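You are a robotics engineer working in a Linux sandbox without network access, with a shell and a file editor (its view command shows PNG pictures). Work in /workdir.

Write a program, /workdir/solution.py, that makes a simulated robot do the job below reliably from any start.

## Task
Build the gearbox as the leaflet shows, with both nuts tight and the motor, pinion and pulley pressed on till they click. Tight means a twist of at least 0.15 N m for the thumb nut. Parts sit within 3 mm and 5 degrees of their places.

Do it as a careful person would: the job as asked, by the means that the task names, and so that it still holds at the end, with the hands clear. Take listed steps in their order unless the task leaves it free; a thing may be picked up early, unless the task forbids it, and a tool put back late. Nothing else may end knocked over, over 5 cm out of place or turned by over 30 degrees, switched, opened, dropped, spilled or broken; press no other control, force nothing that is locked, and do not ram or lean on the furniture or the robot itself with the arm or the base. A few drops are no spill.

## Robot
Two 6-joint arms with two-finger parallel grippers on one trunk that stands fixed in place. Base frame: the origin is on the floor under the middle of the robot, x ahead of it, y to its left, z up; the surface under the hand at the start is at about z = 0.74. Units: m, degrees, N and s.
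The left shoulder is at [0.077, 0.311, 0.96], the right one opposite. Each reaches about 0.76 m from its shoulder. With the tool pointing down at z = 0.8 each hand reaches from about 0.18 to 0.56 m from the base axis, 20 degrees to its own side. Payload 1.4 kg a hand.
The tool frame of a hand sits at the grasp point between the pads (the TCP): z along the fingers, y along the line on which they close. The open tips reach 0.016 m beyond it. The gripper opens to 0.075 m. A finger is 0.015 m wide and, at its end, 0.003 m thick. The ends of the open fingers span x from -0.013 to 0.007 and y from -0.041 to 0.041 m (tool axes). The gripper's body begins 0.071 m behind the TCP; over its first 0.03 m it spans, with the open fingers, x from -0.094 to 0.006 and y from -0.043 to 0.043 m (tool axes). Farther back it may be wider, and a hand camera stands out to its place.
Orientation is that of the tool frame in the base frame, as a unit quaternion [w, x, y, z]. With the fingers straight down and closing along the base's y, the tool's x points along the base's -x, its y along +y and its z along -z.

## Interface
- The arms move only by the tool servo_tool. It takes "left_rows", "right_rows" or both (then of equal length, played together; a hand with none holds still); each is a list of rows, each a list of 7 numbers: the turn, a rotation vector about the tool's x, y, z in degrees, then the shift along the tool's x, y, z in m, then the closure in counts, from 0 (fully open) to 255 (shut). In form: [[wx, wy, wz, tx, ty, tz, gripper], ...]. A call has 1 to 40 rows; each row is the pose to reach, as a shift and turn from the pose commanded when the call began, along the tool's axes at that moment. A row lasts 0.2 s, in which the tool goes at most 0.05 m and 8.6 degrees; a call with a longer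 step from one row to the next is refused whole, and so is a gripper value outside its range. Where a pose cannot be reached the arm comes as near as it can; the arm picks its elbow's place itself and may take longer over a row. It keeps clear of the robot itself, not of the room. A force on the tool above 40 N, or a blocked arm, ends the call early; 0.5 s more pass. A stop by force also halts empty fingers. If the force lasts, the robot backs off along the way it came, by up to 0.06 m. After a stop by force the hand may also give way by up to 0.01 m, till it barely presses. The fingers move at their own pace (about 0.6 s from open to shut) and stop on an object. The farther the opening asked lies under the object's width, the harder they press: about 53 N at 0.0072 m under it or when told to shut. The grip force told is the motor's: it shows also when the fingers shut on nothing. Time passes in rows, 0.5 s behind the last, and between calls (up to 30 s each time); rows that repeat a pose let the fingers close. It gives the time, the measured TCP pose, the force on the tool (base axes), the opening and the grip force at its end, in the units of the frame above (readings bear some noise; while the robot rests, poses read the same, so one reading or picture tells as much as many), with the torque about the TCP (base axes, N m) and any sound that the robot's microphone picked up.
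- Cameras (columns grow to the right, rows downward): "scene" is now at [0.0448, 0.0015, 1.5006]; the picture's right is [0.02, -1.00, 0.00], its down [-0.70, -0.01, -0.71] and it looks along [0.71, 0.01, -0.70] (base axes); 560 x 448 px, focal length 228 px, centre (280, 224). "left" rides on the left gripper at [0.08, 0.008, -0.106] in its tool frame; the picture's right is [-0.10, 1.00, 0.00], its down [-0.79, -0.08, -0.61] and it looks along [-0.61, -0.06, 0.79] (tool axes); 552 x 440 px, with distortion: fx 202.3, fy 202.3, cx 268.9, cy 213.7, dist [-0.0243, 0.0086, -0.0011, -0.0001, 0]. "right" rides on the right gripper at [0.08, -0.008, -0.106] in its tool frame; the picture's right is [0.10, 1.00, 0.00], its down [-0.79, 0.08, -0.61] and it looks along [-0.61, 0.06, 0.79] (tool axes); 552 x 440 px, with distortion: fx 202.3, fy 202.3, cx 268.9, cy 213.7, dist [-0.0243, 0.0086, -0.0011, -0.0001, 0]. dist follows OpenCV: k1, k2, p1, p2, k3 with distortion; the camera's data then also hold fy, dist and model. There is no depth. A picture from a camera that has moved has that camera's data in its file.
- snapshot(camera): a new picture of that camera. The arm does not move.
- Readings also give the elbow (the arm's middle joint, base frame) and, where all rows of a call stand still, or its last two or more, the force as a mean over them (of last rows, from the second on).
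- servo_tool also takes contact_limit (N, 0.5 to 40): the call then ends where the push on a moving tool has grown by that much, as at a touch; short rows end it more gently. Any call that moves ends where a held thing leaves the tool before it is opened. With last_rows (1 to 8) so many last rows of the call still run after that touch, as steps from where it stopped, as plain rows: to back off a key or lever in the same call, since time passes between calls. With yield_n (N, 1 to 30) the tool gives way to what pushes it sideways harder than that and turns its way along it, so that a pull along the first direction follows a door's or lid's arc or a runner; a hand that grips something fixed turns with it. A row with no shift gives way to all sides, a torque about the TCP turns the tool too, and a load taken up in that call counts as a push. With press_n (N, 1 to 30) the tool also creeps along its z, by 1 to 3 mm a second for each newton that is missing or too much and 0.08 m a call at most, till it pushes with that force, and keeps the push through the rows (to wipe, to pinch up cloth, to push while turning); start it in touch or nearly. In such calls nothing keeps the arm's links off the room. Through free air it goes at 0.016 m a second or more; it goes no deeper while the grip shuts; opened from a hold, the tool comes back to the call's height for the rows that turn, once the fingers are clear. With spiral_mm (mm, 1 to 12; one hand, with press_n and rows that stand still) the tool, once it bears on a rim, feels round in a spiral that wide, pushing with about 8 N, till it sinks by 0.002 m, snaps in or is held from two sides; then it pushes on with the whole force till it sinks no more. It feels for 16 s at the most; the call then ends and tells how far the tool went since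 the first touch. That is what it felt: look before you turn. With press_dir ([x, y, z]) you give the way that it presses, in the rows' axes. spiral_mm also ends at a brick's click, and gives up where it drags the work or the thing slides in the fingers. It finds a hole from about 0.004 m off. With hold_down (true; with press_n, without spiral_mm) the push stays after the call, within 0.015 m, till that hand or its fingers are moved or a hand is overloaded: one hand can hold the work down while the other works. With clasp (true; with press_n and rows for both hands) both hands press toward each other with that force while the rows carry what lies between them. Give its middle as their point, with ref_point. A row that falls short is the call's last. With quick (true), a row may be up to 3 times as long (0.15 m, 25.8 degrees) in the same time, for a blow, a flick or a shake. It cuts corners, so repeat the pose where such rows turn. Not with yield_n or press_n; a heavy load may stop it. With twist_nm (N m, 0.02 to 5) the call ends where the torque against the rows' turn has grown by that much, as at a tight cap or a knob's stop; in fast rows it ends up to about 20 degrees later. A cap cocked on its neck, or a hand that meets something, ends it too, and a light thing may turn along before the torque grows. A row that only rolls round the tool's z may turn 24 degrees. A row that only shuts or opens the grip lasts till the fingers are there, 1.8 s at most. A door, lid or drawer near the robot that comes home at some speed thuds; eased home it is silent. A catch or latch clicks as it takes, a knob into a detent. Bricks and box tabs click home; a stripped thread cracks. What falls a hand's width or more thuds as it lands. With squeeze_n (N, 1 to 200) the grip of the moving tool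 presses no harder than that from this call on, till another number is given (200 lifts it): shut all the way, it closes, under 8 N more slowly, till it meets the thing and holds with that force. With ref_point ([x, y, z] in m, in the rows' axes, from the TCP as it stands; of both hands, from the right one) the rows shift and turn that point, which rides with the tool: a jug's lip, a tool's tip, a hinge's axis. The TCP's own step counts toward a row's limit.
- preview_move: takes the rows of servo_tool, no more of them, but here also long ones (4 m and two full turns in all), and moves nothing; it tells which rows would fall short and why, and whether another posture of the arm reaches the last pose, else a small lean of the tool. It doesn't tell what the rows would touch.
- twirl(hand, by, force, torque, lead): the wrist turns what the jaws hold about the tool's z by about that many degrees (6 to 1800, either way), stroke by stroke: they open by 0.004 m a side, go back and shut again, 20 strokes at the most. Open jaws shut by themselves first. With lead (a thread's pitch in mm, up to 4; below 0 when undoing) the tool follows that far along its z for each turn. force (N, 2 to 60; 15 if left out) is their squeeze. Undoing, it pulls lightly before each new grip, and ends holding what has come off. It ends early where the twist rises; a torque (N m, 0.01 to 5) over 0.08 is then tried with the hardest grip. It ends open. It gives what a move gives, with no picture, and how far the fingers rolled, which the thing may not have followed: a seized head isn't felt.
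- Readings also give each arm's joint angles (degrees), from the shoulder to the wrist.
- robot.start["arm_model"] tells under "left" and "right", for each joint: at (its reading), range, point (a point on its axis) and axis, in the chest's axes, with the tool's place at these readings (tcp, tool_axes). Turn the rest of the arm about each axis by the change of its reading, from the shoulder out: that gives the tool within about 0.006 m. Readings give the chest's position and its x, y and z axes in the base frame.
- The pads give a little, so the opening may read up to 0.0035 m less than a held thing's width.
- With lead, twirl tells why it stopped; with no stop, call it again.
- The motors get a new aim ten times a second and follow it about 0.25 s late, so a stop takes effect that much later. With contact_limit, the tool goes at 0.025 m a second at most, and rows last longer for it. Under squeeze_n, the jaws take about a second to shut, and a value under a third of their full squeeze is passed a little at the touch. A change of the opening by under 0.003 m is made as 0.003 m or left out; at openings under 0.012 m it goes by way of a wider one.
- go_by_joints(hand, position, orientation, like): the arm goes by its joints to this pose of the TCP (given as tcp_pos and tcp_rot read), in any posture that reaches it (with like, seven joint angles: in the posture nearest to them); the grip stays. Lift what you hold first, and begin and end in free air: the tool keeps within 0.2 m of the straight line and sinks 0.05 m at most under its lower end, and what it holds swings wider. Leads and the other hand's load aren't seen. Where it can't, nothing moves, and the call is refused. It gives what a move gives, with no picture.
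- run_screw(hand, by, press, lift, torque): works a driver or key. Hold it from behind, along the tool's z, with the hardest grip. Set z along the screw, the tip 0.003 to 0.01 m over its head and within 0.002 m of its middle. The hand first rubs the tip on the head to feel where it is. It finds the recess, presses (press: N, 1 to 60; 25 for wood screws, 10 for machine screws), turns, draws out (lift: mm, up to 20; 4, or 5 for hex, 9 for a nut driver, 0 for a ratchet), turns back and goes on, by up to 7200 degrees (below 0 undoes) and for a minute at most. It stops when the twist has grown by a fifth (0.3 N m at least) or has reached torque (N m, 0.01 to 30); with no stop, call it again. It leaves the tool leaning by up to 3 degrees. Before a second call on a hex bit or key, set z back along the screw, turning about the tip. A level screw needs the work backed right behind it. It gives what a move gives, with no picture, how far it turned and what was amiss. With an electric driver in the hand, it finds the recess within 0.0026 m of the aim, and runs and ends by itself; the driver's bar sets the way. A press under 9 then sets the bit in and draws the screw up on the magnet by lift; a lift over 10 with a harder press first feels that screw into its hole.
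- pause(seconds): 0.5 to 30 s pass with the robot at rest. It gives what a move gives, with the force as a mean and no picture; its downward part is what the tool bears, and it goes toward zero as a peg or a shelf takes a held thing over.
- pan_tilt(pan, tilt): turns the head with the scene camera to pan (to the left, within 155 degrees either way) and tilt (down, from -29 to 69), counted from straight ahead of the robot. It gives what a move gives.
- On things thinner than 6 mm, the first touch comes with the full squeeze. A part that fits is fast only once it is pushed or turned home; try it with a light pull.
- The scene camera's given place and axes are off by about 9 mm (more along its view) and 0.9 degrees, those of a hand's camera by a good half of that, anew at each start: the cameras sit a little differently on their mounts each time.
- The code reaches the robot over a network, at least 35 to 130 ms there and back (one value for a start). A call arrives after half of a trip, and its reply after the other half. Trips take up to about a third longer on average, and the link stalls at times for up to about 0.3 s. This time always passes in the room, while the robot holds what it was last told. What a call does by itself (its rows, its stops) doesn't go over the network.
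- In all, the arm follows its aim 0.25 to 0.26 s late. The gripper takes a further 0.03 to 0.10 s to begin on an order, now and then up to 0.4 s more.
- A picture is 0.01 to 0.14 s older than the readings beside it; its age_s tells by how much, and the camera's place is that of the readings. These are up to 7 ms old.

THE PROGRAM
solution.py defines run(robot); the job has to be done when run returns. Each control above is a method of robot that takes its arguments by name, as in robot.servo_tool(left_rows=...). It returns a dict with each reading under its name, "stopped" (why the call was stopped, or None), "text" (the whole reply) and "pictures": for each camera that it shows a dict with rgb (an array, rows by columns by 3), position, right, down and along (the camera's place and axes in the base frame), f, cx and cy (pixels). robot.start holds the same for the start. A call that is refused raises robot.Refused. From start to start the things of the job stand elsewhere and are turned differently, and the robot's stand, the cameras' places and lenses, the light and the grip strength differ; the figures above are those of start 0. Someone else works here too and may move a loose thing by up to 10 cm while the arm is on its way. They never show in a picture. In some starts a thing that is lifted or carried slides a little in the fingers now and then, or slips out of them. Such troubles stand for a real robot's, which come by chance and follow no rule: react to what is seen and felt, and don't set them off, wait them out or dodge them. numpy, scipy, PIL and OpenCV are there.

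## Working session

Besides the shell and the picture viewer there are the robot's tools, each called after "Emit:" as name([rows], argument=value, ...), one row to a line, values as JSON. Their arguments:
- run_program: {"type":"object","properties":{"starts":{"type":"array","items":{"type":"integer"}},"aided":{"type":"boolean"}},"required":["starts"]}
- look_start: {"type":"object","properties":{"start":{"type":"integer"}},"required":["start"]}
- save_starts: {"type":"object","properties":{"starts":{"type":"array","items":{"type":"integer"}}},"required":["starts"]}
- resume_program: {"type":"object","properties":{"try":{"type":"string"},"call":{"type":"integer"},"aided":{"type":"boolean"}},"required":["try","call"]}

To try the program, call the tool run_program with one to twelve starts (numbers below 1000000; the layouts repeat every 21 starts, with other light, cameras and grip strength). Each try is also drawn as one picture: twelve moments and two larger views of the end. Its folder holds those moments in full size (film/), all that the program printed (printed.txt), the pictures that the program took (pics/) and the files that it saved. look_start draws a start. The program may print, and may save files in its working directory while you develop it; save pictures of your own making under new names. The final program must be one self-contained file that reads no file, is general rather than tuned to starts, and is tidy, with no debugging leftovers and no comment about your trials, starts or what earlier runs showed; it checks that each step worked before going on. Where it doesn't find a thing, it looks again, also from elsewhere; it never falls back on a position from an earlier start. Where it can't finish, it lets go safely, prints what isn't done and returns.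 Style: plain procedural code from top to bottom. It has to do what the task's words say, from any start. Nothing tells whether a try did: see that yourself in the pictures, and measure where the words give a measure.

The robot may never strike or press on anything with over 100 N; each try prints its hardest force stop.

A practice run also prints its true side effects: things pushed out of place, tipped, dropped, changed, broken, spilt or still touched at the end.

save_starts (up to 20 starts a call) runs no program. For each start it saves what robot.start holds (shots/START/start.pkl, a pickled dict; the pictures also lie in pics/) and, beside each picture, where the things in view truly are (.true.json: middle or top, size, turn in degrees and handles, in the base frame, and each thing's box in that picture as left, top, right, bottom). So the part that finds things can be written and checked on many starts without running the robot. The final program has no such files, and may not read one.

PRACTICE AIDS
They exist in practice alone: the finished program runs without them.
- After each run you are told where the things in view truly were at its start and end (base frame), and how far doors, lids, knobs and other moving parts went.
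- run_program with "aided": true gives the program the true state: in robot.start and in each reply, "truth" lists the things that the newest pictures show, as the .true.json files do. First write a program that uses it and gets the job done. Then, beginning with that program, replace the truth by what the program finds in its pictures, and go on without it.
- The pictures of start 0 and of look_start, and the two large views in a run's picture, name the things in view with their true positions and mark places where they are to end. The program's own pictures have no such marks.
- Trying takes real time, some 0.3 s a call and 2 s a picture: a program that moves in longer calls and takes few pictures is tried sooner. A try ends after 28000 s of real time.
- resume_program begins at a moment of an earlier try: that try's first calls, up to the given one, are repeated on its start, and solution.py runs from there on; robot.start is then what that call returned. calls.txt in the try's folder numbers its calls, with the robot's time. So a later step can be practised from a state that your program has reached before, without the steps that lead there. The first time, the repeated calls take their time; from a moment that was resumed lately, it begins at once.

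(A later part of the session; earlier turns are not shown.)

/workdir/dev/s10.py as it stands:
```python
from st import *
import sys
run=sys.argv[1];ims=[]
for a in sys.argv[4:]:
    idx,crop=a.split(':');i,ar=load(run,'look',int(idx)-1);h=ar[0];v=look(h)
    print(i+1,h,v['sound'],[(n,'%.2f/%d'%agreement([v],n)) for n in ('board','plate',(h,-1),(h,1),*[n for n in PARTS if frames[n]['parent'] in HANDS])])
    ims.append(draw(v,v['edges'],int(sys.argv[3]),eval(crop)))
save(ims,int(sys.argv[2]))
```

```bash
cd /workdir && cat src/c_vision.py src/e_search.py
```

```text
# ---------------------------------------------------------------- pictures

# log(red / green), log(blue / green) and log(brightness / the board's) of each stuff: on
# upright faces, which mirror the green board, on top faces, and the spread of both.
COLOURS = {
    "room": ((0.08, -0.17, 0.2), (0.08, -0.17, 0.2), (0.08, 0.13, 0.5)),
    "finger": ((0.02, -0.17, -1.05), (0.02, -0.17, -1.05), (0.08, 0.12, 0.35)),
    "board": ((0.3, -0.41, -0.6), (-0.34, -0.44, 0.0), (0.11, 0.13, 0.25)),
    "label": ((0.02, -0.16, 0.25), (0.02, -0.16, 0.25), (0.08, 0.13, 0.6)),
    "wood": ((0.15, -0.45, -0.3), (0.15, -0.35, 0.3), (0.09, 0.15, 0.4)),
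    "metal": ((-0.1, -0.2, -0.1), (0.02, -0.04, 0.33), (0.07, 0.08, 0.22)),
    "steel": ((-0.05, -0.17, -0.1), (0.0, -0.05, 0.3), (0.1, 0.14, 0.5)),
    "mirror": ((-0.28, -0.45, -0.4), (0.0, -0.03, 0.5), (0.17, 0.18, 0.3)),
    "chrome": ((-0.1, -0.2, -0.1), (0.02, -0.04, 0.1), (0.08, 0.09, 0.6)),
    "hole": ((-0.1, -0.2, -0.4), (-0.1, -0.2, -0.4), (0.25, 0.25, 0.6)),
    "terminal": ((-0.4, -0.25, -0.7), (-0.4, -0.25, -0.7), (0.3, 0.15, 0.6)),
    "black": ((-0.15, -0.25, -1.35), (0.02, -0.04, -0.5), (0.12, 0.12, 0.33)),
    "grey": ((-0.12, -0.16, -0.45), (-0.03, -0.05, 0.2), (0.07, 0.08, 0.22)),
    "white": ((0.0, -0.1, 0.05), (0.0, -0.02, 0.6), (0.05, 0.07, 0.25)),
    "brass": ((-0.03, -1.15, -0.6), (0.18, -0.9, -0.15), (0.13, 0.33, 0.28)),
    "yellow": ((0.2, -1.2, -0.4), (0.11, -1.2, 0.3), (0.08, 0.24, 0.3)),
    "orange": ((0.62, -0.8, -0.8), (0.5, -0.66, 0.1), (0.16, 0.16, 0.3)),
    "red": ((1.15, -0.23, -0.7), (1.02, -0.1, -0.28), (0.27, 0.11, 0.3)),
    "blue": ((-0.43, 0.43, -0.55), (-0.43, 0.47, -0.05), (0.14, 0.13, 0.3)),
    "teal": ((-0.72, -0.41, -0.84), (-0.8, -0.37, -0.25), (0.17, 0.09, 0.35)),
}


def tints(light):
    """The measures of COLOURS, from linear light."""
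    levels = 255 * np.maximum(light, 0) ** 0.45 + 12
    red, green, blue = np.moveaxis(np.log(levels), -1, 0)
    return np.stack([red - green, blue - green, np.log(levels.mean(-1))], -1)


def likeness(tint, stuff, top):
    mean, sigma = COLOURS[stuff][top], COLOURS[stuff][2]
    return 1 / (1 + (np.square((tint - mean) / sigma).sum(-1) / 8) ** 2)


def make_view(camera, picture):
    light = cv2.GaussianBlur((picture["rgb"] / 255).astype(np.float32) ** 2.2, (0, 0), 0.6)
    tint = tints(light)
    green = (tint[..., 0] < -0.13) & (tint[..., 1] < -0.2) & (tint[..., 0] - tint[..., 1] > -0.15)
    tint[..., 2] -= np.median(tint[green, 2]) if green.any() else 0
    return dict(frame=camera + " camera", light=light, tint=tint, green=green,
                focal=np.array([picture["f"], picture.get("fy", picture["f"])]),
                centre=np.array([picture["cx"], picture["cy"]]),
                lens=np.array(picture.get("dist", np.zeros(5)), float))


def distorted(view, flat):
    k1, k2, p1, p2, k3 = view["lens"]
    x, y = flat[..., 0], flat[..., 1]
    r2 = np.minimum(x * x + y * y, 4)
    k = 1 + r2 * (k1 + r2 * (k2 + r2 * k3))
    return np.stack([x * k + 2 * p1 * x * y + p2 * (r2 + 2 * x * x),
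                     y * k + 2 * p2 * x * y + p1 * (r2 + 2 * y * y)], -1)


def project(view, eye, points):
    seen = (points - eye[:3, 3]) @ eye[:3, :3]
    flat = seen[..., :2] / np.maximum(seen[..., 2:], 1)
    return distorted(view, flat) * view["focal"] + view["centre"]


def rays(view, eye, pixels):
    flat = goal = (pixels - view["centre"]) / view["focal"]
    for _ in range(4):
        flat = flat + goal - distorted(view, flat)
    return unit(np.c_[flat, np.ones(len(flat))] @ eye[:3, :3].T)


def in_picture(view, pixels, margin=6):
    size = np.array(view["green"].shape[::-1])
    return ((pixels > margin) & (pixels < size - 1 - margin)).all(-1)


def scenery(left_out=()):
    """All solids, each with its frame's name and pose."""
    return [(name, place, shape) for name, frame in frames.items()
            if frame["solids"] and name not in left_out
            for place in [where(name)] for shape in frame["solids"]]


def obstacles(*left_out):
    """The solids on the bench, the board first, without the hands and what they hold."""
    held = [name for name, frame in frames.items() if frame["parent"] in HANDS]
    return scenery((*HANDS, *held, *left_out))


def cast(origin, directions, solids, swell=0.0):
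    """Distance, solid number and face normal of each ray's first hit."""
    depth, hit = np.full(len(directions), np.inf), np.full(len(directions), -1)
    normal = np.zeros_like(directions)
    for number, (_, place, shape) in enumerate(solids):
        offset = carried(place, shape["middle"]) - origin
        outside = offset @ offset - (shape["radius"] + 4) ** 2
        near = np.flatnonzero(directions @ offset > (np.sqrt(outside) if outside > 0 else -np.inf))
        if not len(near) or (shape["stuff"] == "lens" and outside < 0):
            continue
        normals = shape["planes"][:, :3] @ place[:3, :3].T
        margin = 2.5 if shape["stuff"] == "hand" else swell
        height = normals @ (origin - place[:3, 3]) + shape["planes"][:, 3] - margin
        slope = directions[near] @ normals.T + 1e-12
        entries = np.where(slope < 0, -height / slope, -np.inf)
        entry = entries.max(1)
        leave = np.where(slope > 0, -height / slope, np.inf).min(1)
        first = (0 < entry) & (entry < np.minimum(leave, depth[near]))
        depth[near[first]], hit[near[first]] = entry[first], number
        normal[near[first]] = normals[entries[first].argmax(1)]
    return depth, hit, normal


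def subset(table, kept):
    return {key: column[kept] for key, column in table.items()}


def outline_points(shape, eye, focal):
    """Points, directions and stretch numbers along the edges that a solid shows to the eye."""
    planes, lines = shape["planes"], shape["lines"]
    front = planes[:, :3] @ eye + planes[:, 3] > 0
    sharp = (planes[lines[:, 2], :3] * planes[lines[:, 3], :3]).sum(1) < 0.6
    one, two = front[lines[:, 2]], front[lines[:, 3]]
    lines = lines[(one != two) | (one & sharp & (shape["stuff"] != "finger"))]
    starts = shape["corners"][lines[:, 0]]
    spans = shape["corners"][lines[:, 1]] - starts
    step = min(np.linalg.norm(eye - shape["middle"]), 300) / focal * (2 + shape["radius"] / 100)
    ends = np.cumsum(np.r_[0, np.linalg.norm(spans, axis=1)])
    marks = np.arange(step / 2, ends[-1], step)
    line = np.searchsorted(ends, marks) - 1
    share = (marks - ends[line]) / (ends[line + 1] - ends[line])
    x, y, _ = ((starts + spans / 2 - shape["middle"]) / shape["half"]).T
    stretch = 4 * lines[:, 4] + 2 * (x + 0.9 * y > 0) + (y > 0.9 * x)
    return starts[line] + share[:, None] * spans[line], unit(spans)[line], stretch[line]


def expected_edges(view, solids):
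    """The edge points that should show in the picture, with what lies on either side."""
    eye, pieces = where(view["frame"]), []
    for number, (_, place, shape) in enumerate(solids):
        local, along, stretch = outline_points(shape, carried(inverse(place), eye[:3, 3]),
                                               view["focal"][0])
        pieces.append((local, carried(place, local), along @ place[:3, :3].T,
                       np.full(len(local), number), 12 * number + stretch))
    edges = dict(zip(("local", "point", "along", "solid", "stretch"),
                     map(np.concatenate, zip(*pieces))))
    edges["pixel"] = project(view, eye, edges["point"])
    sight = edges["point"] - eye[:3, 3]
    edges = subset(edges, in_picture(view, edges["pixel"]) & (sight @ eye[:3, 2] > 20))
    sight = edges["point"] - eye[:3, 3]
    depth = cast(eye[:3, 3], unit(sight), solids, -0.2)[0]
    edges = subset(edges, depth > np.linalg.norm(sight, axis=1) - 0.4)
    along = unit(project(view, eye, edges["point"] + 0.1 * edges["along"]) - edges["pixel"])
    edges["across"] = along[:, ::-1] * (1, -1)
    beside = [edges["pixel"] + s * edges["across"] for s in (-0.7, 0.7, -2.2, 2.2)]
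    _, hit, normal = cast(eye[:3, 3], rays(view, eye, np.vstack(beside)), solids)
    stuff = np.array([shape["stuff"] for _, _, shape in solids] + ["room"])[hit].reshape(4, -1)
    normal = normal.reshape(4, -1, 3)
    edges["stuff"], edges["top"] = stuff[:2].T, normal[:2, :, 2].T > 0.7
    edges["clean"] = (stuff[:2] == stuff[2:]).all(0)
    edges["frame"] = np.array([list(frames).index(name) for name, _, _ in solids])[edges["solid"]]
    rough = np.array([shape["rough"] for _, _, shape in solids])[edges["solid"]]
    edges["rough"] = np.hypot(rough, 60 / np.linalg.norm(edges["point"] - eye[:3, 3], axis=1))
    dark = np.isin(stuff[:2], ("black", "finger")).all(0)
    marked = (stuff[0] != stuff[1]) | ((normal[0] * normal[1]).sum(1) < 0.6)
    return subset(edges, marked & ~dark & ~np.isin(stuff, ("hand", "lens")).any(0))


def sampled(image, pixels):
    pixels = pixels.astype(np.float32)
    return cv2.remap(image, pixels[..., 0], pixels[..., 1], cv2.INTER_CUBIC,
                     borderMode=cv2.BORDER_REPLICATE)


def find_edges(view, edges, reach):
    """For each expected point, the offsets of the three likeliest edges across it."""
    widest = int(reach.max() + 3)
    offsets = np.arange(-widest, widest + 0.1, 0.5)
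    across = edges["across"]
    line = edges["pixel"][:, None] + offsets[:, None] * across[:, None]
    aside = 0.8 * across[:, None, ::-1] * (1, -1)
    profile = (sampled(view["light"], line + aside) + sampled(view["light"], line - aside)) / 2
    slope = np.linalg.norm(profile[:, 2:] - profile[:, :-2], axis=2)
    before, peak, after = slope[:, 2:-4], slope[:, 3:-3], slope[:, 4:-2]
    offsets = offsets[4:-4]
    score = peak * 115 / (np.abs(profile[:, 4:-4]).mean(2) + 0.01) ** 0.55
    score *= (peak > before) & (peak >= after) & (np.abs(offsets) <= reach[:, None])
    colours = np.array([[COLOURS[stuff] for stuff in pair] for pair in edges["stuff"]])
    means = np.where(edges["top"][..., None], colours[:, :, 1], colours[:, :, 0])
    sigma = np.linalg.norm(np.hypot(colours[:, :, 2], np.ptp(colours[:, :, :2], axis=2) / 2), axis=1)
    contrast = (means[:, 1] - means[:, 0]) / sigma
    strength = np.square(contrast).sum(1, keepdims=True)
    tint = tints(profile)
    shown = ((tint[:, 8:] - tint[:, :-8]) * (contrast / sigma)[:, None]).sum(2) / (strength + 1e-6)
    score *= np.where(strength > 4, np.clip((shown - 0.08) / 0.3, 0, 1), 1)
    best = np.argsort(-score, axis=1)[:, :3]
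    found = offsets + 0.25 * (before - after) / np.minimum(before - 2 * peak + after, -1e-9)
    found, score = np.take_along_axis(found, best, 1), np.take_along_axis(score, best, 1)
    return np.where((score > 0.3 * score[:, :1]) & (score > 4), found, 1e3)


def edge_slopes(view, edges):
    """Where the edge points now fall, across their edges, and how that hangs on the state."""
    eye, eye_twists = located(view["frame"])
    moved = np.zeros(len(edges["frame"]))
    slopes = np.zeros((len(moved), len(belief["covariance"])))
    for number in np.unique(edges["frame"]):
        own = edges["frame"] == number
        place, twists = located(list(frames)[number])
        points, across = carried(place, edges["local"][own]), edges["across"][own]
        moved[own] = ((project(view, eye, points) - edges["pixel"][own]) * across).sum(1)
        seen = (points - eye[:3, 3]) @ eye[:3, :3]
        pull = across * view["focal"] / seen[:, 2:]
        pull = np.c_[pull, -(pull * seen[:, :2]).sum(1) / seen[:, 2]] @ eye[:3, :3].T
        slopes[own] = np.c_[pull, np.cross(points, pull)] @ (twists - eye_twists)
    return moved, slopes


def fit(view, first_step=None, earlier=False):
    """Corrects the filter by a picture, and notes its edge points with their misses in pixels."""
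    prior = posterior = belief["covariance"]
    change = np.zeros(len(prior)) if first_step is None else first_step
    nudge(change)
    for widest in (8, 5, 3, 1.7, 1, 0.5):
        edges = expected_edges(view, scenery(ARM_FRAMES) + view["hands"] if earlier else scenery())
        if not len(edges["frame"]):
            miss = np.zeros(0)
            break
        slopes = edge_slopes(view, edges)[1]
        sigma = np.sqrt(((slopes @ prior) * slopes).sum(1) + 0.25)
        if sigma.max() < 0.7 * widest:
            continue
        sigma = np.minimum(sigma, widest)
        found = find_edges(view, edges, 2.5 * sigma + 1.7)
        scale = sigma * edges["rough"]
        trust = np.where(edges["clean"], 1, 0.25) * weights_of(edges) / scale ** 2
        trust[(sigma > 2.5) & ~np.isin(edges["stuff"], ("board", "finger")).any(1)] *= 0.2
        for slack in (2, 1.5, 1, 1, 1):
            moved, slopes = edge_slopes(view, edges)
            misses = moved[:, None] - found
            miss = misses[np.arange(len(misses)), np.abs(misses).argmin(1)]
            weight = trust / (1 + (miss / (scale * slack)) ** 2) ** 2
            information = slopes.T @ (slopes * weight[:, None])
            posterior = np.linalg.solve(np.eye(len(prior)) + prior @ information, prior)
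            step = posterior @ (information @ change - slopes.T @ (weight * miss)) - change
            nudge(step)
            change = change + step
    belief["covariance"] = (posterior + posterior.T) / 2
    view.update(eye=where(view["frame"]), edges=dict(edges, miss=miss / edges["rough"]))


def weights_of(edges):
    """Points along one stretch of an edge share their errors, and so count for less."""
    _, stretch, count = np.unique(edges["stretch"], return_inverse=True, return_counts=True)
    return 1 / (1 + count[stretch] / 10)


def edges_of(view, *names):
    numbers = [list(frames).index(name) for name in names]
    return subset(view["edges"], np.isin(view["edges"]["frame"], numbers))


def agreement(views, *names):
    """The share of some frames' edge points that the pictures bear out, and their number."""
    tables = [edges_of(view, *names) for view in views]
    borne = sum(weights_of(edges) @ (np.abs(edges["miss"]) < 0.7) for edges in tables)
    total = sum(weights_of(edges).sum() for edges in tables)
    return borne / max(total, 1e-6), sum(len(edges["miss"]) for edges in tables)


def likeliest_step(views, name, sigmas):
    """Of many changes of a part's pose, the one under which most of its edges show."""
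    draws = np.random.default_rng(0).normal(size=(4000, 6)) * np.linspace(0, 1.3, 4000)[:, None]
    slot, shown, weights = frames[name]["slot"], [], []
    for view in views:
        edges = edges_of(view, name)
        if len(edges["miss"]):
            moved, slopes = edge_slopes(view, edges)
            moved = moved + (draws * sigmas) @ slopes[:, slot].T
            found = find_edges(view, edges, np.minimum(2.5 * moved.std(0) + 3, 40))
            misses = np.abs(moved[..., None] - found).min(2)
            shown.append(1 / (1 + (misses / 1.5 / edges["rough"]) ** 2))
            weights.append(weights_of(edges))
    support = np.average(np.hstack(shown), 1, np.hstack(weights))
    step = np.zeros(len(belief["covariance"]))
    step[slot] = sigmas * draws[np.argmax(support - 0.01 * np.square(draws) @ (sigmas > 0))]
    return step


def best_shift(image, template):
    """By how many pixels a template fits best off the middle of an image."""
    fits = cv2.matchTemplate(image.astype(np.float32), template.astype(np.float32), cv2.TM_CCOEFF_NORMED)
    return np.array(cv2.minMaxLoc(fits)[3]) - np.array(fits.shape[::-1]) // 2


def board_mark(view):
    """A point of the board, and the pixel at which the green of the picture puts it."""
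    eye, green, solids = where(view["frame"]), view["green"][::4, ::4], scenery()
    pixels = np.argwhere(np.ones_like(green))[:, ::-1] * 4.0
    sight = rays(view, eye, pixels)
    depth, hit, _ = cast(eye[:3, 3], sight, solids)
    expected = np.flatnonzero(hit == 0) if (hit == 0).any() else np.zeros(1, int)
    spot = expected[np.argmin(np.square(pixels[expected] - pixels[expected].mean(0)).sum(1))]
    shift = 4 * best_shift(green, (hit == 0).reshape(green.shape)[10:-10, 10:-10])
    return "board", eye[:3, 3] + min(depth[spot], 500) * sight[spot], pixels[spot] + shift


def finger_mark(view, name):
    """A fingertip, and the pixel at which the dark wedge in the picture puts it."""
    eye, place = where(view["frame"]), where(name)
    pixel = project(view, eye, carried(place, TIP))
    window = np.argwhere(np.ones((41, 41)))[:, ::-1] + pixel.round() - 20
    hit = cast(eye[:3, 3], rays(view, eye, window), [(name, place, shape) for shape in finger(name[1])])[1]
    dark = -np.minimum(view["tint"][..., 2], -0.3)
    around = cv2.getRectSubPix(dark.astype(np.float32), (101, 101), tuple(pixel.round()))
    return name, TIP, pixel + best_shift(around, (hit >= 0).reshape(41, 41))


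def coarse_step(view, fingers):
    """The change of state that lays the board and the fingers roughly over their pictures."""
    names, points, pixels = zip(board_mark(view), *(finger_mark(view, name) for name in fingers))
    marks = dict(frame=np.repeat([list(frames).index(name) for name in names], 2),
                 local=np.repeat(points, 2, 0), pixel=np.repeat(pixels, 2, 0),
                 across=np.tile(np.eye(2), (len(names), 1)))
    moved, slopes = edge_slopes(view, marks)
    gain = belief["covariance"] @ slopes.T
    return -gain @ np.linalg.solve(slopes @ gain + np.eye(len(moved)), moved)


# ---------------------------------------------------------------- finding things

def find_board():
    """Places the robot on the bench by the green board in the head camera's picture."""
    for pan, tilt in ((0, 50), (30, 50), (-30, 50), (0, 65), (0, 30)):
        call("pan_tilt", pan=pan, tilt=tilt)
        picture = take_picture("scene")
        view, eye = make_view("scene", picture), camera_pose(picture)
        set_up_camera("scene", "base", eye, 1.8)
        green = cv2.morphologyEx(view["green"].astype(np.uint8), cv2.MORPH_OPEN, np.ones((3, 3)))
        count, labels, stats, _ = cv2.connectedComponentsWithStats(green)
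        for label in sorted(range(1, count), key=lambda i: -stats[i, cv2.CC_STAT_AREA])[:4]:
            sight = rays(view, eye, np.argwhere(labels == label)[:, ::-1] * 1.0)
            spots = eye[:3, 3] + sight * ((765 - eye[2, 3]) / np.minimum(sight[:, 2:], -0.05))
            middle, sides, angle = cv2.minAreaRect(spots[:, :2].astype(np.float32))
            if abs(max(sides) - 600) > 70 or abs(min(sides) - 290) > 50:
                continue
            heading = (angle + (90 if sides[0] > sides[1] else 0) + 90) % 180 - 90
            bench = pose((*middle, 765)) @ yawed(heading)
            set_frame("base", None, inverse(bench), spread((15, 15, 6), (0.2, 0.2, 1.5)))
            fit(view)
            if agreement([view], "board")[0] > 0.4:
                return
    raise Failure("the board is not to be seen")


def explain(view):
    """Notes how far the known things let the eye see, and how well they account for each pixel."""
    solids, size, tint = scenery(ARM_FRAMES) + view["hands"], view["green"].shape, view["tint"]
    pixels = np.argwhere(np.ones((size[0] // 2, size[1] // 2)))[:, ::-1] * 2.0 + 0.5
    depth, hit, _ = cast(view["eye"][:3, 3], rays(view, view["eye"], pixels), solids, 0.5)
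    view["depth"], hit = (a.reshape(size[0] // 2, -1).repeat(2, 0).repeat(2, 1) for a in (depth, hit))
    stuffs = np.array([shape["stuff"] for _, _, shape in solids] + ["room"])
    view["open"] = ~np.isin(stuffs, ("room", "finger", "hand", "lens"))[hit]
    shaded = view["green"] & (likeness(tint, "teal", 1) < 0.3)
    view["explained"] = np.maximum(likeness(tint, "board", 1), shaded * np.clip(2 + 2 * tint[..., 2], 0, 1))
    for stuff in set(stuffs) & set(COLOURS) - {"board"}:
        own = cv2.dilate((stuffs == stuff)[hit].astype(np.uint8), np.ones((5, 5))) > 0
        fits = likeness(tint[own], stuff, 0) + likeness(tint[own], stuff, 1)
        view["explained"][own] = np.maximum(view["explained"][own], np.minimum(2 * fits, 1))
    view["gains"] = {}


def gain_map(view, stuff, top):
    """How much better a stuff accounts for each pixel than the known things do."""
    if (stuff, top) not in view["gains"]:
        alike = np.minimum(1.5 * likeness(view["tint"], stuff, top), 1)
        view["gains"][stuff, top] = (alike - view["explained"]) / (alike + view["explained"] + 0.2)
    return view["gains"][stuff, top]


def skin(name, rest, sight):
    """Evenly spread points on the side of a part that is in sight, the stuff and face at each,
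    and the area that they cover."""
    right = unit(np.cross(sight, UP))
    plane = np.array([right, np.cross(sight, right)])
    outline = carried(rest, corners_of(name)) @ plane.T
    rows, sides = 21 if name == "bridge" else 11, np.ptp(outline, axis=0)
    marks = (np.argwhere(np.ones((rows, rows))) + 0.5) / rows
    origin = -2000 * sight
    directions = unit((outline.min(0) + marks * sides) @ plane - origin)
    depth, hit, normal = cast(origin, directions, [(name, rest, shape) for shape in SHAPES[name]], -0.7)
    met = np.flatnonzero(hit >= 0)
    faces = [(SHAPES[name][hit[i]]["stuff"], int(normal[i, 2] > 0.7)) for i in met]
    return origin + directions[met] * depth[met, None], faces, sides.prod() * len(met) / rows ** 2


def pixels_of(view, points):
    """The rows and columns at which bench points fall, and whether they would show there."""
    pixels = project(view, view["eye"], points)
    shown = in_picture(view, pixels, 2)
    column, row = np.moveaxis(np.where(shown[..., None], pixels + 0.5, 0).astype(int), -1, 0)
    shown &= view["depth"][row, column] > np.linalg.norm(points - view["eye"][:3, 3], axis=-1) - 12
    return row, column, shown & view["open"][row, column]


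def scores(views, name, rest, spots):
    """How much better the pictures are explained by the part resting at each spot."""
    gain, shows = np.zeros((2, len(spots)))
    for view in views:
        sights = spots - view["eye"][:3, 3]
        near = np.minimum(220 / np.linalg.norm(sights, axis=1), 2) ** 2
        kinds, kind = np.unique((unit(sights) * 3).round(), axis=0, return_inverse=True)
        for own in (kind == number for number in range(len(kinds))):
            sight = unit(sights[own].mean(0) + 1e-6)
            local, faces, area = skin(name, rest, sight)
            size = area / skin(name, pose(), sight)[2] if tipping_of(rest) > 1 else 1
            row, column, shown = pixels_of(view, spots[own, None] + local)
            better = [gain_map(view, *face)[row[:, i], column[:, i]] for i, face in enumerate(faces)]
            gain[own] += near[own] * size * (np.transpose(better) * shown).mean(1)
            shows[own] += near[own] * shown.mean(1)
    return gain / (shows + 0.2)


def grid(middle, half_x, half_y, step):
    x, y = np.mgrid[-half_x:half_x + 0.1:step, -half_y:half_y + 0.1:step]
    return np.c_[x.ravel(), y.ravel(), 0 * x.ravel()] + middle


def ground(name):
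    """Places for a part on the board and on top of what is known to stand on it."""
    sky = 1e5 * UP
    directions = unit(grid((0, 0, 0), 144, 298, 4) - sky)
    spots = sky + directions * cast(sky, directions, obstacles())[0][:, None]
    if name == "bridge":
        heights = spots[:, 2].reshape(73, -1)
        spots[:, 2] = cv2.dilate(heights * (heights < 11), np.ones((7, 51))).ravel()
    return spots


def search(views, name, spots, rest, yaws):
    """The score and the pose of the likeliest place for a part that rests in a given way."""
    corners = carried(rest, corners_of(name))
    hints = np.zeros(len(spots))
    for view in views:
        best = np.max([gain_map(view, shape["stuff"], top) for shape in SHAPES[name] for top in (0, 1)], 0)
        row, column, shown = pixels_of(view, spots + UP * (corners[:, 2].max() - 3))
        hints += shown * cv2.dilate(np.maximum(cv2.blur(best, (3, 3)), 0), np.ones((5, 5)))[row, column]
    spots = spots[np.argsort(-hints)[:np.clip((hints > 0.1).sum(), 1, 2500 if name == "bridge" else 600)]]
    step = 4
    while step >= 1:
        table = np.array([scores(views, name, yawed(yaw) @ rest, spots) for yaw in yaws])
        i, j = np.unravel_index(table.argmax(), table.shape)
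        found = table[i, j], pose(spots[j]) @ yawed(yaws[i]) @ rest
        step /= 2
        spots = grid(spots[j], 2 * step, 2 * step, step)
        if len(yaws) > 1:
            yaws = yaws[i] + (yaws[1] - yaws[0]) / 2 * np.arange(-1, 2)
    return found


def seek(views, name, spots, rests):
    """Scores and poses of the likeliest places for a part, one for each way to rest, the best first."""
    part, found = PARTS[name], []
    for view in views:
        explain(view)
    for degrees in rests:
        yaws = np.arange(0, 360, 20) if degrees % 180 else [0]
        if degrees == 0:
            yaws = {"bridge": np.arange(-84, 85, 6), "motor": np.arange(-90, 90, 30)}.get(name, yaws)
        rest = resting(name, turn((np.radians(degrees), 0, 0)))
        found.append(search(views, name, spots, rest, yaws))
        if degrees == 90 and name not in EITHER_WAY:
            about_face = heading_of(found[-1][1] @ inverse(rest)) + np.array([160, 180, 200])
            found.append(search(views, name, spots, rest, about_face))
    if part["tried"]:
        on_pin = seat_of(name)[:3, 3] + np.arange(part["entry"] - part["seat"] + 1)[:, None] * UP
        score, place = search(views, name, on_pin, yawed(90 * (name == "motor")), [0])
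        found.append((1.2 * score, place))
    note('   seek', name, [('%.2f' % s, int(tipping_of(p)), middle_of(name, p).round().tolist()) for s, p in found])
    return sorted(found, key=lambda pair: -pair[0])


def put_in_mind(name, place):
    """Enters a part that was found into the filter. On the bare board its height is known."""
    aloft = carried(place, corners_of(name))[:, 2].min() > 1
    if tipping_of(place) > 1:
        sigmas = spread((2.5, 2.5, 0.3 + aloft), (1.5 + 1.5 * aloft, 1.5 + 1.5 * aloft, 10))
    elif name == "bridge":
        sigmas = spread((2.5, 2.5, 1.5), (1.5 * PARTS[name]["tried"], 0, 2))
    else:
        sigmas = spread((2.5, 2.5, 1.5 * aloft), (0, 0, 15 * (name == "motor")))
    set_frame(name, None, place, sigmas, SHAPES[name])


def try_place(views, name, place):
    """Fits a part's edges in earlier pictures, beginning at a guess. Returns the share that shows."""
    put_in_mind(name, place)
    views = [dict(view, frame="earlier camera") for view in views]
    for view in views:
        set_frame("earlier camera", None, view["eye"], spread(0.3, 0.1))
        fit(view, earlier=True)
    return agreement(views, name)[0]
```

```bash
cd /workdir/dev && (OMP_NUM_THREADS=1 timeout 560 python3 snap.py 015_start26 222 > /tmp/snap26.txt 2>&1; tail -2 /tmp/snap26.txt; OMP_NUM_THREADS=1 python3 s10.py 015_start26 2 2 '216:(0,0,552,440)' '220:(0,0,552,440)' 2>&1 | tail -12 | cut -c1-250)
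```

```text
AssertionError()
015_start26 161 222 452
      look failed left 0.02
218 left True [('board', '0.62/212'), ('plate', '0.61/235'), (('left', -1), '1.00/20'), (('left', 1), '1.00/19')]
222 left True [('board', '0.68/300'), ('plate', '0.77/172'), (('left', -1), '0.86/20'), (('left', 1), '0.88/24')]
```

View /tmp/a.png

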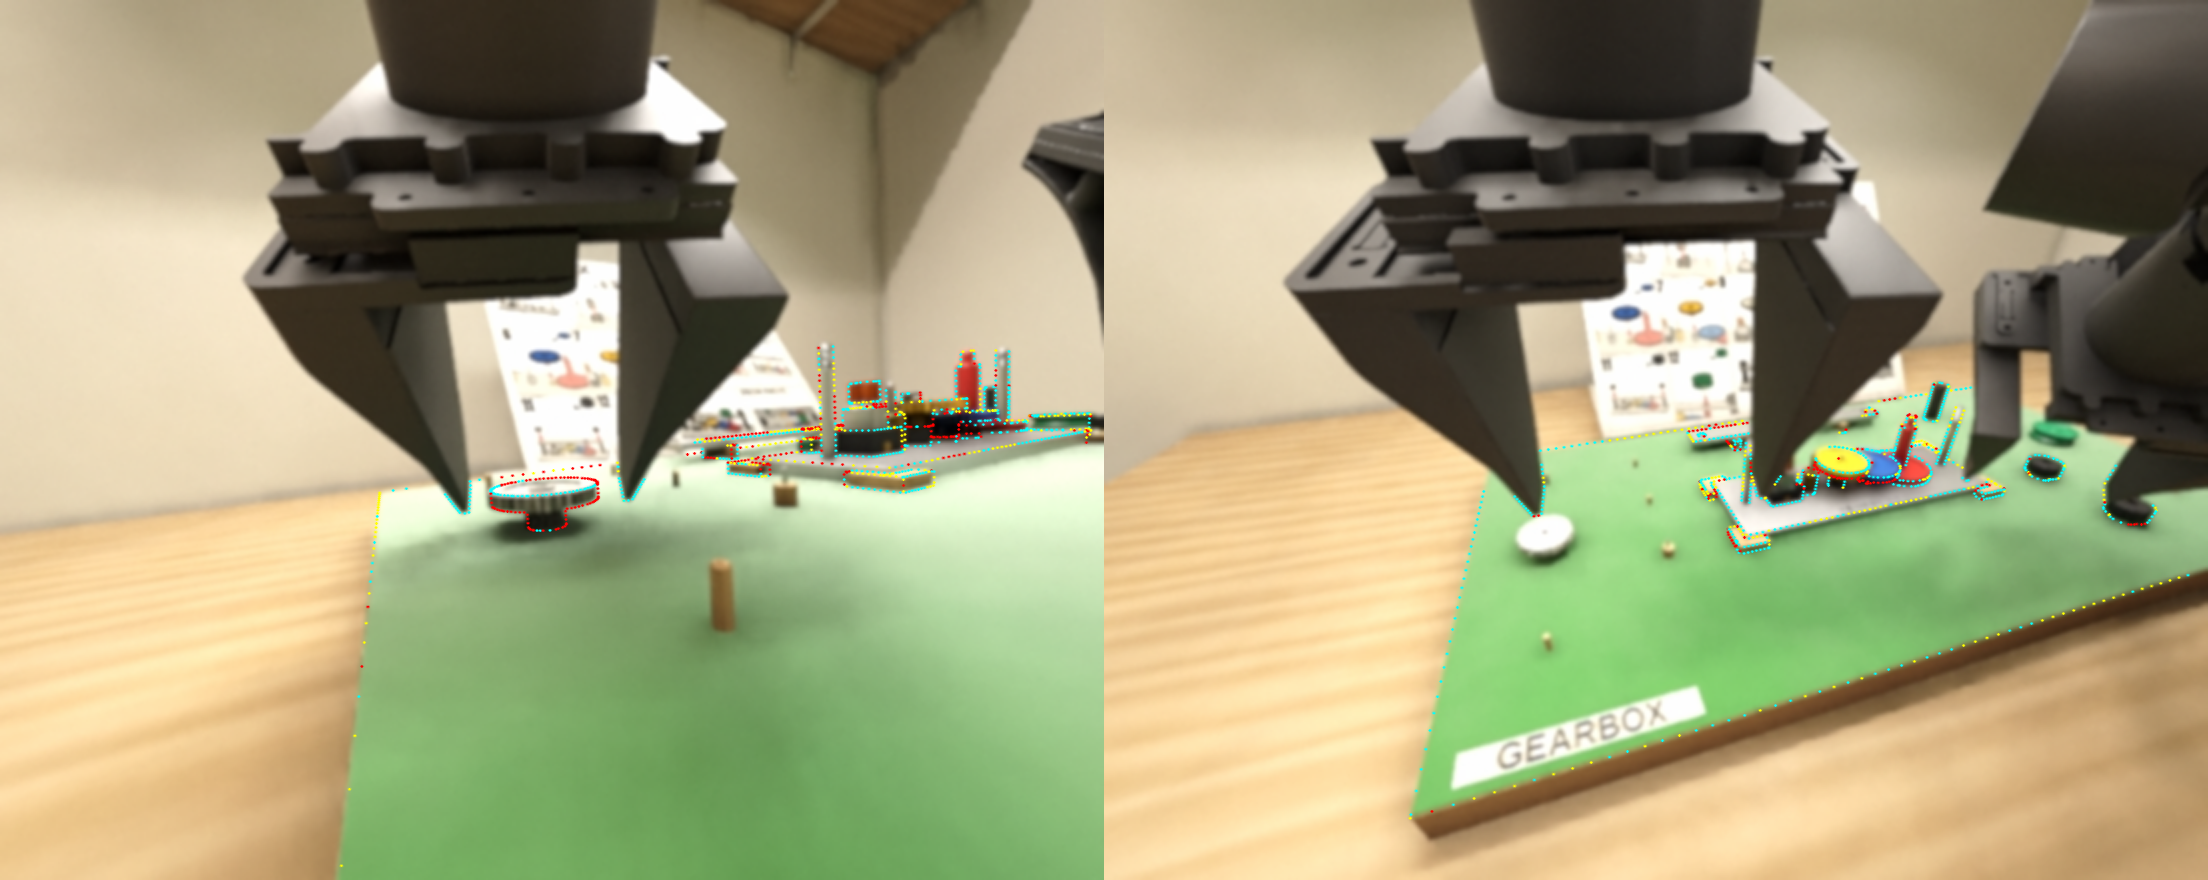

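```bash
cd /workdir && awk '/LEFT second sleeve/{c=1} /LEFT bridge/{print; c=0} c' runs/015_start21/dev.txt | cut -c1-200 | awk 'NR<45 || /=====|FAIL|LEFT|refit|held|gap |settle/' | head -110
```

```text
[303 529 2694] LEFT second sleeve 1 [-0.22 -0.02  0.15] [-0.67 -0.14] fast False err [0.03 0.23 0.15] tilt 0 yaw -81.0
[303 529 2694]    plan value 18.5
[303 529 2694] ===== bridge right tilt 47 89.99999999999999 90 True
[304 535 2703]    watch (array([ 17.36, 190.54,  81.17]), np.float64(-5.0))
[307 538 2711]       fit right 0.02 0.14 1.5 []
[307 538 2711]    look failed right 0.02
[309 540 2716]       fit right 0.02 0.15 1.3 []
[309 540 2716]       fit right 0.5 0.41 5.2 []
[309 540 2716]       fit right 0.5 0.34 5.3 []
[309 540 2717]       fit right 0.5 0.34 5.3 []
[309 540 2717]       fit right 0.5 0.33 5.3 []
[309 540 2718]       fit right 0.5 0.35 5.4 []
[309 540 2718]    look failed right 0.5
[311 545 2724]       fit right 1 0.69 6.3 []
[311 545 2725]       fit right 1 0.69 6.3 []
[311 545 2725]       fit right 1 0.66 6.4 []
[311 545 2726]       fit right 1 0.43 2.9 []
[311 545 2726]       fit right 1 0.22 2.8 []
[311 545 2726]       fit right 1 0.67 6.5 []
[311 545 2727]       fit right 1 0.67 6.3 []
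[311 545 2727]       fit right 1 0.67 6.4 []
[311 545 2727]    look failed right 1
[312 550 2735] FAILURE the pictures do not match the bench 
[312 550 2735]    plan value 18.6
[312 550 2735] ===== bridge right tilt 47 89.99999999999999 90 True
[313 552 2739]    watch (array([ 17.36, 190.54,  81.16]), np.float64(-5.0))
[314 552 2741]       fit right 0.02 0.15 1.2 []
[314 552 2741]    look failed right 0.02
[316 554 2746]       fit right 0.02 0.16 0.8 []
[316 554 2746]       fit right 0.5 0.47 4.8 []
[316 554 2747]       fit right 0.5 0.48 4.7 []
[316 554 2747]       fit right 0.5 0.47 4.7 []
[316 554 2748]       fit right 0.5 0.47 4.8 []
[316 554 2748]       fit right 0.5 0.47 4.8 []
[316 554 2748]    look failed right 0.5
[318 558 2756]       fit right 1 0.70 5.6 []
[318 558 2756]       fit right 1 0.70 5.6 []
[318 558 2757]       fit right 1 0.70 5.5 []
[318 558 2757]       fit right 1 0.70 5.5 []
[318 558 2758]       fit right 1 0.34 2.1 []
[318 558 2758]       fit right 1 0.69 5.5 []
[318 558 2759]       fit right 1 0.71 5.5 []
[318 558 2759]       fit right 1 0.71 5.5 []
[318 558 2759]    look failed right 1
[319 563 2766] FAILURE the pictures do not match the bench 
[319 563 2767] ===== bridge right tilt 47 89.99999999999999 90 True
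[326 576 2800] FAILURE the pictures do not match the bench 
[326 576 2800] ===== bridge right tilt 47 89.99999999999999 90 True
[333 589 2835] FAILURE the pictures do not match the bench 
[333 589 2835] ===== bridge right tilt 47 89.99999999999999 90 True
[340 602 2868] FAILURE the pictures do not match the bench 
[340 602 2868] ===== bridge right tilt 47 89.99999999999999 90 True
[347 616 2902] FAILURE the pictures do not match the bench 
[347 616 2902] ===== bridge right tilt 47 89.99999999999999 90 True
[354 629 2934] FAILURE the pictures do not match the bench 
[354 629 2935] ===== bridge right tilt 47 89.99999999999999 90 True
[360 637 2958]    refit ('right',) bridge 0.12 220 [  0.53 220.  ] [-2.94  4.05 -0.  ]
[360 637 2958] FAILURE the bridge is not where it was 
[370 661 3016] ===== bridge right tilt 48 89.99999999999999 90 True
[380 692 3069]    refit ('right',) bridge 0.48 312 [  0.52 312.  ] [-0.01 -0.06  0.02]
[380 692 3069]    settle [-0.18 -4.17 -6.29] [-0.43  0.75 -0.38]
[381 697 3077]    settle [-0.81 -2.52 -8.51] [-0.18  0.78 -0.15]
[382 699 3085]    settle [0.34 0.2  0.64] [-0.02  0.08 -0.03]
[383 700 3096] gap 20.9 52.8
[392 712 3157]    held [[0.76, 252.0], [0.95, 59.0]] [13.35  3.51 25.39] tilt [-1.27  0.06] yaw -0.7 in hand [ 4.21  1.04 14.97] 45.5 err [-0.18  0.31 -0.09] tilt 2 yaw -91.0
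[392 712 3157]    settle [-13.35  -3.51  -5.39] [0.05 1.27 0.65]
[393 714 3164]    settle [0.57 0.17 0.63] [ 0.14 -0.09  0.14]
[394 716 3175]    down [ 0.19 -0.49 14.32] F [-0.4, -0.2, 2.4] M [-0.01, 0.08, -0.04] lead [-0.17  0.77  0.43 -0.91 -0.36 -0.32] gap 20.9 52.6
[395 719 3214]    wiggle [-1.04 -2.14  7.73] F [1.2, 0.3, 1.8] M [0.01, 0.02, 0.07] lead [-0.12  0.83  0.39  3.28  0.03  0.65] gap 20.9 52.7
[396 720 3229]    seat [-1.32 -0.98 -0.08] F [-3.3, -1.1, 1.4] M [0.12, -0.06, -0.02] lead [-0.07  1.17  0.49  2.3   0.43  0.37] gap 20.9 53.4
[399 721 3250]    held [[0.66, 218.0], [0.98, 46.0]] [-0.79 -0.68  2.24] tilt [ 0.22 -1.14] yaw 0.3 in hand [ 4.11  1.02 14.82] 44.0 err [-0.25  0.06 -0.24] tilt 2 yaw -90.0
[400 725 3285]    wiggle [-1.46 -0.06  0.89] F [-1.9, -1.0, 2.3] M [0.1, -0.07, 0.03] lead [0.06 1.18 0.78 2.83 1.15 0.15] gap 20.9 53.4
[403 726 3305]    refit ('right', 'left') bridge 0.68 264 [  0.78 262.  ] [ 0.23  0.07 -0.57]
[403 726 3305]    held [[0.72, 215.0], [0.97, 47.0]] [-0.47 -0.06  2.2 ] tilt [ 0.36 -1.09] yaw 0.5 in hand [ 3.94  1.05 14.97] 43.0 err [ 0.07  0.68 -0.27] tilt 2 yaw -90.0
[404 731 3348]    wiggle [ 0.04 -1.62 -0.57] F [0.0, 0.1, 3.0] M [0.05, -0.02, 0.01] lead [0.16 1.   0.79 2.93 0.76 0.43] gap 20.9 52.5
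[407 732 3370]    held [[0.71, 212.0], [0.93, 48.0]] [-0.6  -0.81  0.3 ] tilt [ 0.16 -0.01] yaw 0.1 in hand [ 4.14  1.05 14.81] 42.7 err [-0.06 -0.03 -0.18] tilt 2 yaw -90.0
[411 736 3391] LEFT bridge 1 [-0.64 -0.89  0.13] [0.06 0.2 ] fast False err [-0.11 -0.09  0.65] tilt 0 yaw -90.0
```

```bash
cd /workdir && awk '/LEFT second sleeve/{c=1} /LEFT bridge/{print; c=0} c' runs/015_start35/dev.txt | cut -c1-230 | grep -a -v "fit left 0\|fit right 0\|look failed\|unseen\|  try \|  seek " | head -110
```

```text
[277 497 2480] LEFT second sleeve 1 [-0.29  0.13  0.03] [-0.46 -0.18] fast False err [-0.01 -0.47  0.03] tilt 0 yaw -81.0
[277 497 2481]    plan value 14.9
[277 497 2481] ===== bridge right tilt 51 89.99999999999999 90 True
[279 508 2503]    watch (array([ 23.83, 192.86,  72.89]), np.float64(-5.0))
[284 515 2523]    settle [-0.87  0.12 -2.55] [-0.15 -0.1  -0.07]
[285 517 2530]    settle [-0.26 -1.49 -2.53] [-0.33  0.13 -0.21]
[286 519 2543]    settle [-1.76  0.73 -2.51] [-0.29  0.43  0.38]
[287 520 2555]    settle [-2.1   0.72 -2.44] [0.   0.51 0.12]
[288 522 2568]    settle [-0.19  1.61 -2.08] [ 0.24 -0.1   0.3 ]
[290 525 2593] pick [100.2    2.48   9.81] off [3.61 1.95 2.41]
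[291 526 2603] gap 20.7 54.9
[292 528 2614] FAILURE the bridge has slipped out 
[302 549 2682] inspect bridge 4 True [94.84  1.31 12.2 ] tip 0 yaw 1 err [0.84 0.31 0.2 ] tilt 0 yaw -89.0
[302 549 2682]    plan value 15.4
[302 549 2682] ===== bridge left tilt 51 -89.99999999999999 -90 True
[303 568 2711]    watch (array([ -49.13, -188.03,  105.6 ]), np.float64(-35.0))
[312 582 2755]    settle [ 2.37  2.75 -1.8 ] [-0.16 -0.57 -0.09]
[313 586 2786]    settle [-2.05  1.07 -2.68] [0.06 0.26 0.37]
[314 588 2800]    settle [ 0.56 -0.11 -2.08] [ 0.47  0.33 -0.16]
[315 590 2811]    settle [ 0.14 -0.3  -2.07] [0.11 0.05 0.05]
[316 591 2826]    settle [-2.83  0.01 -2.33] [ 0.08  0.44 -0.12]
[318 594 2848] pick [94.14  1.13 10.04] off [ 2.62 -0.4   2.38]
[319 595 2861] gap 4.3 54.8
[319 595 2861] FAILURE the fingers missed the bridge 
[329 617 2938] inspect bridge 4 True [70.89  0.23  2.53] tip 0 yaw 0 err [-0.11  0.23  0.53] tilt 0 yaw -90.0
[329 617 2938]    plan value -inf
[329 617 2942]    plan value -1.6
[329 617 2942] ===== bridge right tilt 42 59.06712040823955 None False
[333 641 2987]    settle [-0.25 -0.48 -3.47] [-0.06  0.16 -0.01]
[334 643 3000]    settle [-4.7  -2.84 -4.87] [-0.56  1.12 -0.1 ]
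[335 645 3013]    settle [-0.4  -0.9  -3.92] [-0.04  0.12  0.03]
[336 646 3028]    settle [-0.53 -0.73 -3.44] [-0.02  0.31  0.03]
[337 648 3039]    settle [-0.69  0.55 -3.61] [-0.3   0.27  0.07]
[339 650 3060] pick [70.75  0.28  0.04] off [0.2  1.16 3.01]
[340 652 3071] gap 0.0 42.2
[340 652 3071] FAILURE the fingers missed the bridge 
[350 673 3135] inspect bridge 4 True [74.47  2.89  2.32] tip 0 yaw -0 err [ 0.47 -0.11  0.32] tilt 0 yaw -90.0
[350 673 3135]    plan value -inf
[350 673 3139]    plan value -5.7
[350 673 3139] ===== bridge right tilt 42 30.156314527712354 None False
[354 697 3203]    settle [ 0.14  0.57 -6.44] [ 0.1  -0.12  0.08]
[355 699 3229]    settle [-0.66 -1.18 -4.33] [-0.2   0.33 -0.13]
[356 700 3245]    settle [-1.86 -2.27 -4.58] [-0.52  0.62  0.13]
[357 702 3263]    settle [-3.14 -1.9  -3.8 ] [-0.42  0.69 -0.21]
[358 704 3281]    settle [-2.43 -2.16 -3.88] [-0.21  0.59 -0.01]
[360 706 3310] pick [74.53  2.87 -0.25] off [2.13 2.07 3.34]
[361 708 3320] gap 0.0 38.1
[361 708 3320] FAILURE the fingers missed the bridge 
[371 728 3390] inspect bridge 4 True [74.58  4.47  2.32] tip 0 yaw 0 err [0.58 0.47 0.32] tilt 0 yaw -90.0
[371 728 3391]    plan value -inf
[371 728 3395]    plan value -3.3
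[371 728 3395] ===== bridge right tilt 52 75.25609891136851 None False
[375 754 3449]    settle [-1.38  1.42 -2.78] [-0.02  0.2   0.29]
[376 756 3462]    settle [-4.96 -1.52 -5.  ] [-0.37  0.9  -0.15]
[377 758 3478]    settle [-0.56 -2.8  -0.02] [-1.03  0.73 -0.23]
[378 760 3492]    settle [ 1.71  0.15 -1.93] [-0.08 -0.2  -0.07]
[379 762 3503]    settle [ 1.   -0.5  -1.37] [ 0.35 -0.25  0.12]
[380 762 3510] pick [74.27  4.42  0.06] off [-0.45  1.6   1.23]
[381 764 3520] gap 0.0 41.3
[381 764 3520] FAILURE the fingers missed the bridge 
[393 798 3612] inspect bridge 5 True [69.38 13.86  2.67] tip 0 yaw -3 err [0.38 8.86 0.67] tilt 0 yaw -93.0
[393 798 3613]    plan value -inf
[393 798 3617]    plan value 3.2
[393 798 3617] ===== bridge right tilt 52 62.76611656494031 None False
[396 819 3649]    refit ('right',) bridge 0.41 216 [  0.46 219.  ] [-0.33 -3.07 -0.  ]
[396 819 3649] FAILURE the bridge is not where it was 
[406 850 3728] inspect bridge 5 True [68.91  5.36  2.58] tip 0 yaw -3 err [-0.09  0.36  0.58] tilt 0 yaw -93.0
[406 850 3729]    plan value 8.3
[406 850 3729] ===== bridge right tilt 46 89.99999999999999 90 True
[408 868 3760]    watch (array([ 23.81, 193.03,  72.98]), np.float64(-5.0))
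[413 875 3781]    settle [-2.29 -3.23 -4.25] [-0.27  0.74 -0.27]
[414 878 3786]    settle [ -6.87  -4.79 -15.59] [-0.87  1.81  0.1 ]
[415 879 3798]    settle [-3.79 -3.61 -2.54] [-1.25  0.87 -0.39]
[416 881 3815]    settle [ 3.18  0.95 -1.12] [ 0.02 -1.08 -0.23]
[417 882 3833]    settle [-3.08 -1.31 -2.45] [-0.83  0.93 -0.19]
[419 885 3861] pick [68.96  5.38 -0.03] off [-1.58 -2.21  1.63]
[420 886 3873] gap 20.299999999999997 55.0
[423 892 3896]    watch (array([ 23.81, 193.03,  72.98]), np.float64(-5.0))
[425 892 3901]    held [[0.92, 191.0], [0.96, 63.0]] [-0.65 -4.6  21.43] tilt [-0.19  1.03] yaw -0.4 in hand [-10.7    0.4   37.92] 45.2 err [-0.21  0.45 -0.04] tilt 1 yaw -91.0
[425 892 3901]    settle [ 0.65  4.6  -1.43] [1.03 0.19 0.42]
[426 894 3907]    settle [-1.12 -0.26 -0.27] [0.05 0.3  0.28]
[427 896 3912]    settle [-1.   -1.32 -1.91] [-0.08 -0.09 -0.07]
[429 899 3921]    down [-0.6   0.37 15.63] F [0.2, 0.3, 1.0] M [-0.02, 0.02, 0.07] lead [ 0.12  0.37  0.72 -0.99 -0.08  0.12] gap 20.3 54.8
[430 899 3940] STOP stopped in row 6 (right hand): the held thing left the tool; the commanded pose is now the measured one []
[430 901 3940] FAILURE the bridge has slipped out 
[454 968 4104] inspect bridge 7 True [-6.03  8.54 53.64] tip 0 yaw 0 err [-2.03  6.54  3.64] tilt 0 yaw -90.0
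[454 968 4104]    plan value 28.0
[454 968 4104] ===== bridge right tilt 45 89.99999999999999 90 True
[456 988 4132]    watch (array([ 23.81, 193.05,  72.97]), np.float64(-5.0))
[461 994 4145]    refit ('right',) bridge 0.30 186 [  0.51 190.  ] [ 0.67 -8.68 -0.01]
[461 994 4145] FAILURE the bridge is not where it was 
[481 1058 4280] inspect bridge 7 True [-4.69  2.34 51.06] tip 0 yaw 0 err [-0.69  0.34  1.06] tilt 0 yaw -90.0
[481 1058 4284]    plan value 30.9
[481 1058 4284] ===== first nut left tilt 48 -39.99999999999999 -20 True
[482 1070 4304]    watch (array([ 47.73, -19.64,  75.44]), np.float64(25.0))
[485 1073 4312]    settle [1.99 0.17 2.58] [ 0.2  -0.08  0.26]
[486 1075 4317]    settle [ 3.38 -2.4   4.9 ] [-0.47 -0.41 -0.03]
[487 1076 4324]    settle [-0.05  1.66 -1.48] [0.18 0.29 0.02]
[488 1078 4328]    settle [-1.05  0.54 -0.98] [0.13 0.2  0.04]
[488 1078 4328] pick [ -35.2  -169.96   -0.  ] off [ 1.   -0.5   0.95]
[489 1079 4336] gap 21.8 54.8
[491 1086 4364]    watch (array([ 47.73, -19.64,  75.44]), np.float64(25.0))
[495 1092 4393]    held [[0.96, 46.0], [0.95, 42.0]] [-2.88 -2.3  15.86] tilt [ 1.   -0.17] yaw -20.5 in hand [ 9.59  0.03 18.34] 48.5 err [-1.26  0.17  0.86] tilt 0 yaw -70.0
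[495 1092 4393]    settle [ 2.88  2.3  -0.86] [-0.16 -1.    0.44]
[496 1095 4400]    settle [ 1.57 -0.14  1.6 ] [-0.04 -0.28 -0.08]
[497 1097 4405]    settle [-1.31  1.08 -2.76] [0.13 0.32 0.07]
[499 1100 4419]    down [ 0.4  -0.03 10.62] F [-1.3, 0.4, 2.9] M [0.07, 0.03, -0.03] lead [ 0.18  1.88  0.19 -0.63  0.51  0.37] gap 21.8 55.2
[500 1103 4455]    wiggle [-2.14  0.15  5.66] F [-0.4, 0.5, 3.0] M [0.19, 0.03, 0.01] lead [0.05 1.79 0.52 2.65 0.37 0.47] gap 21.8 54.9
[506 1117 4611]    first turn 50 -90 [ 0.3  -0.42  5.85] F [7.9, -1.0, 1.4] M [0.13, 0.03, 0.05] lead [-0.22 -0.32  2.07 -2.08 -0.43  0.43] gap 22.6 14.5
[508 1119 4624]      open 0 [ 0.24 -0.    6.04] err [-1.26 -0.52  0.04] tilt 0 yaw 155.0
```

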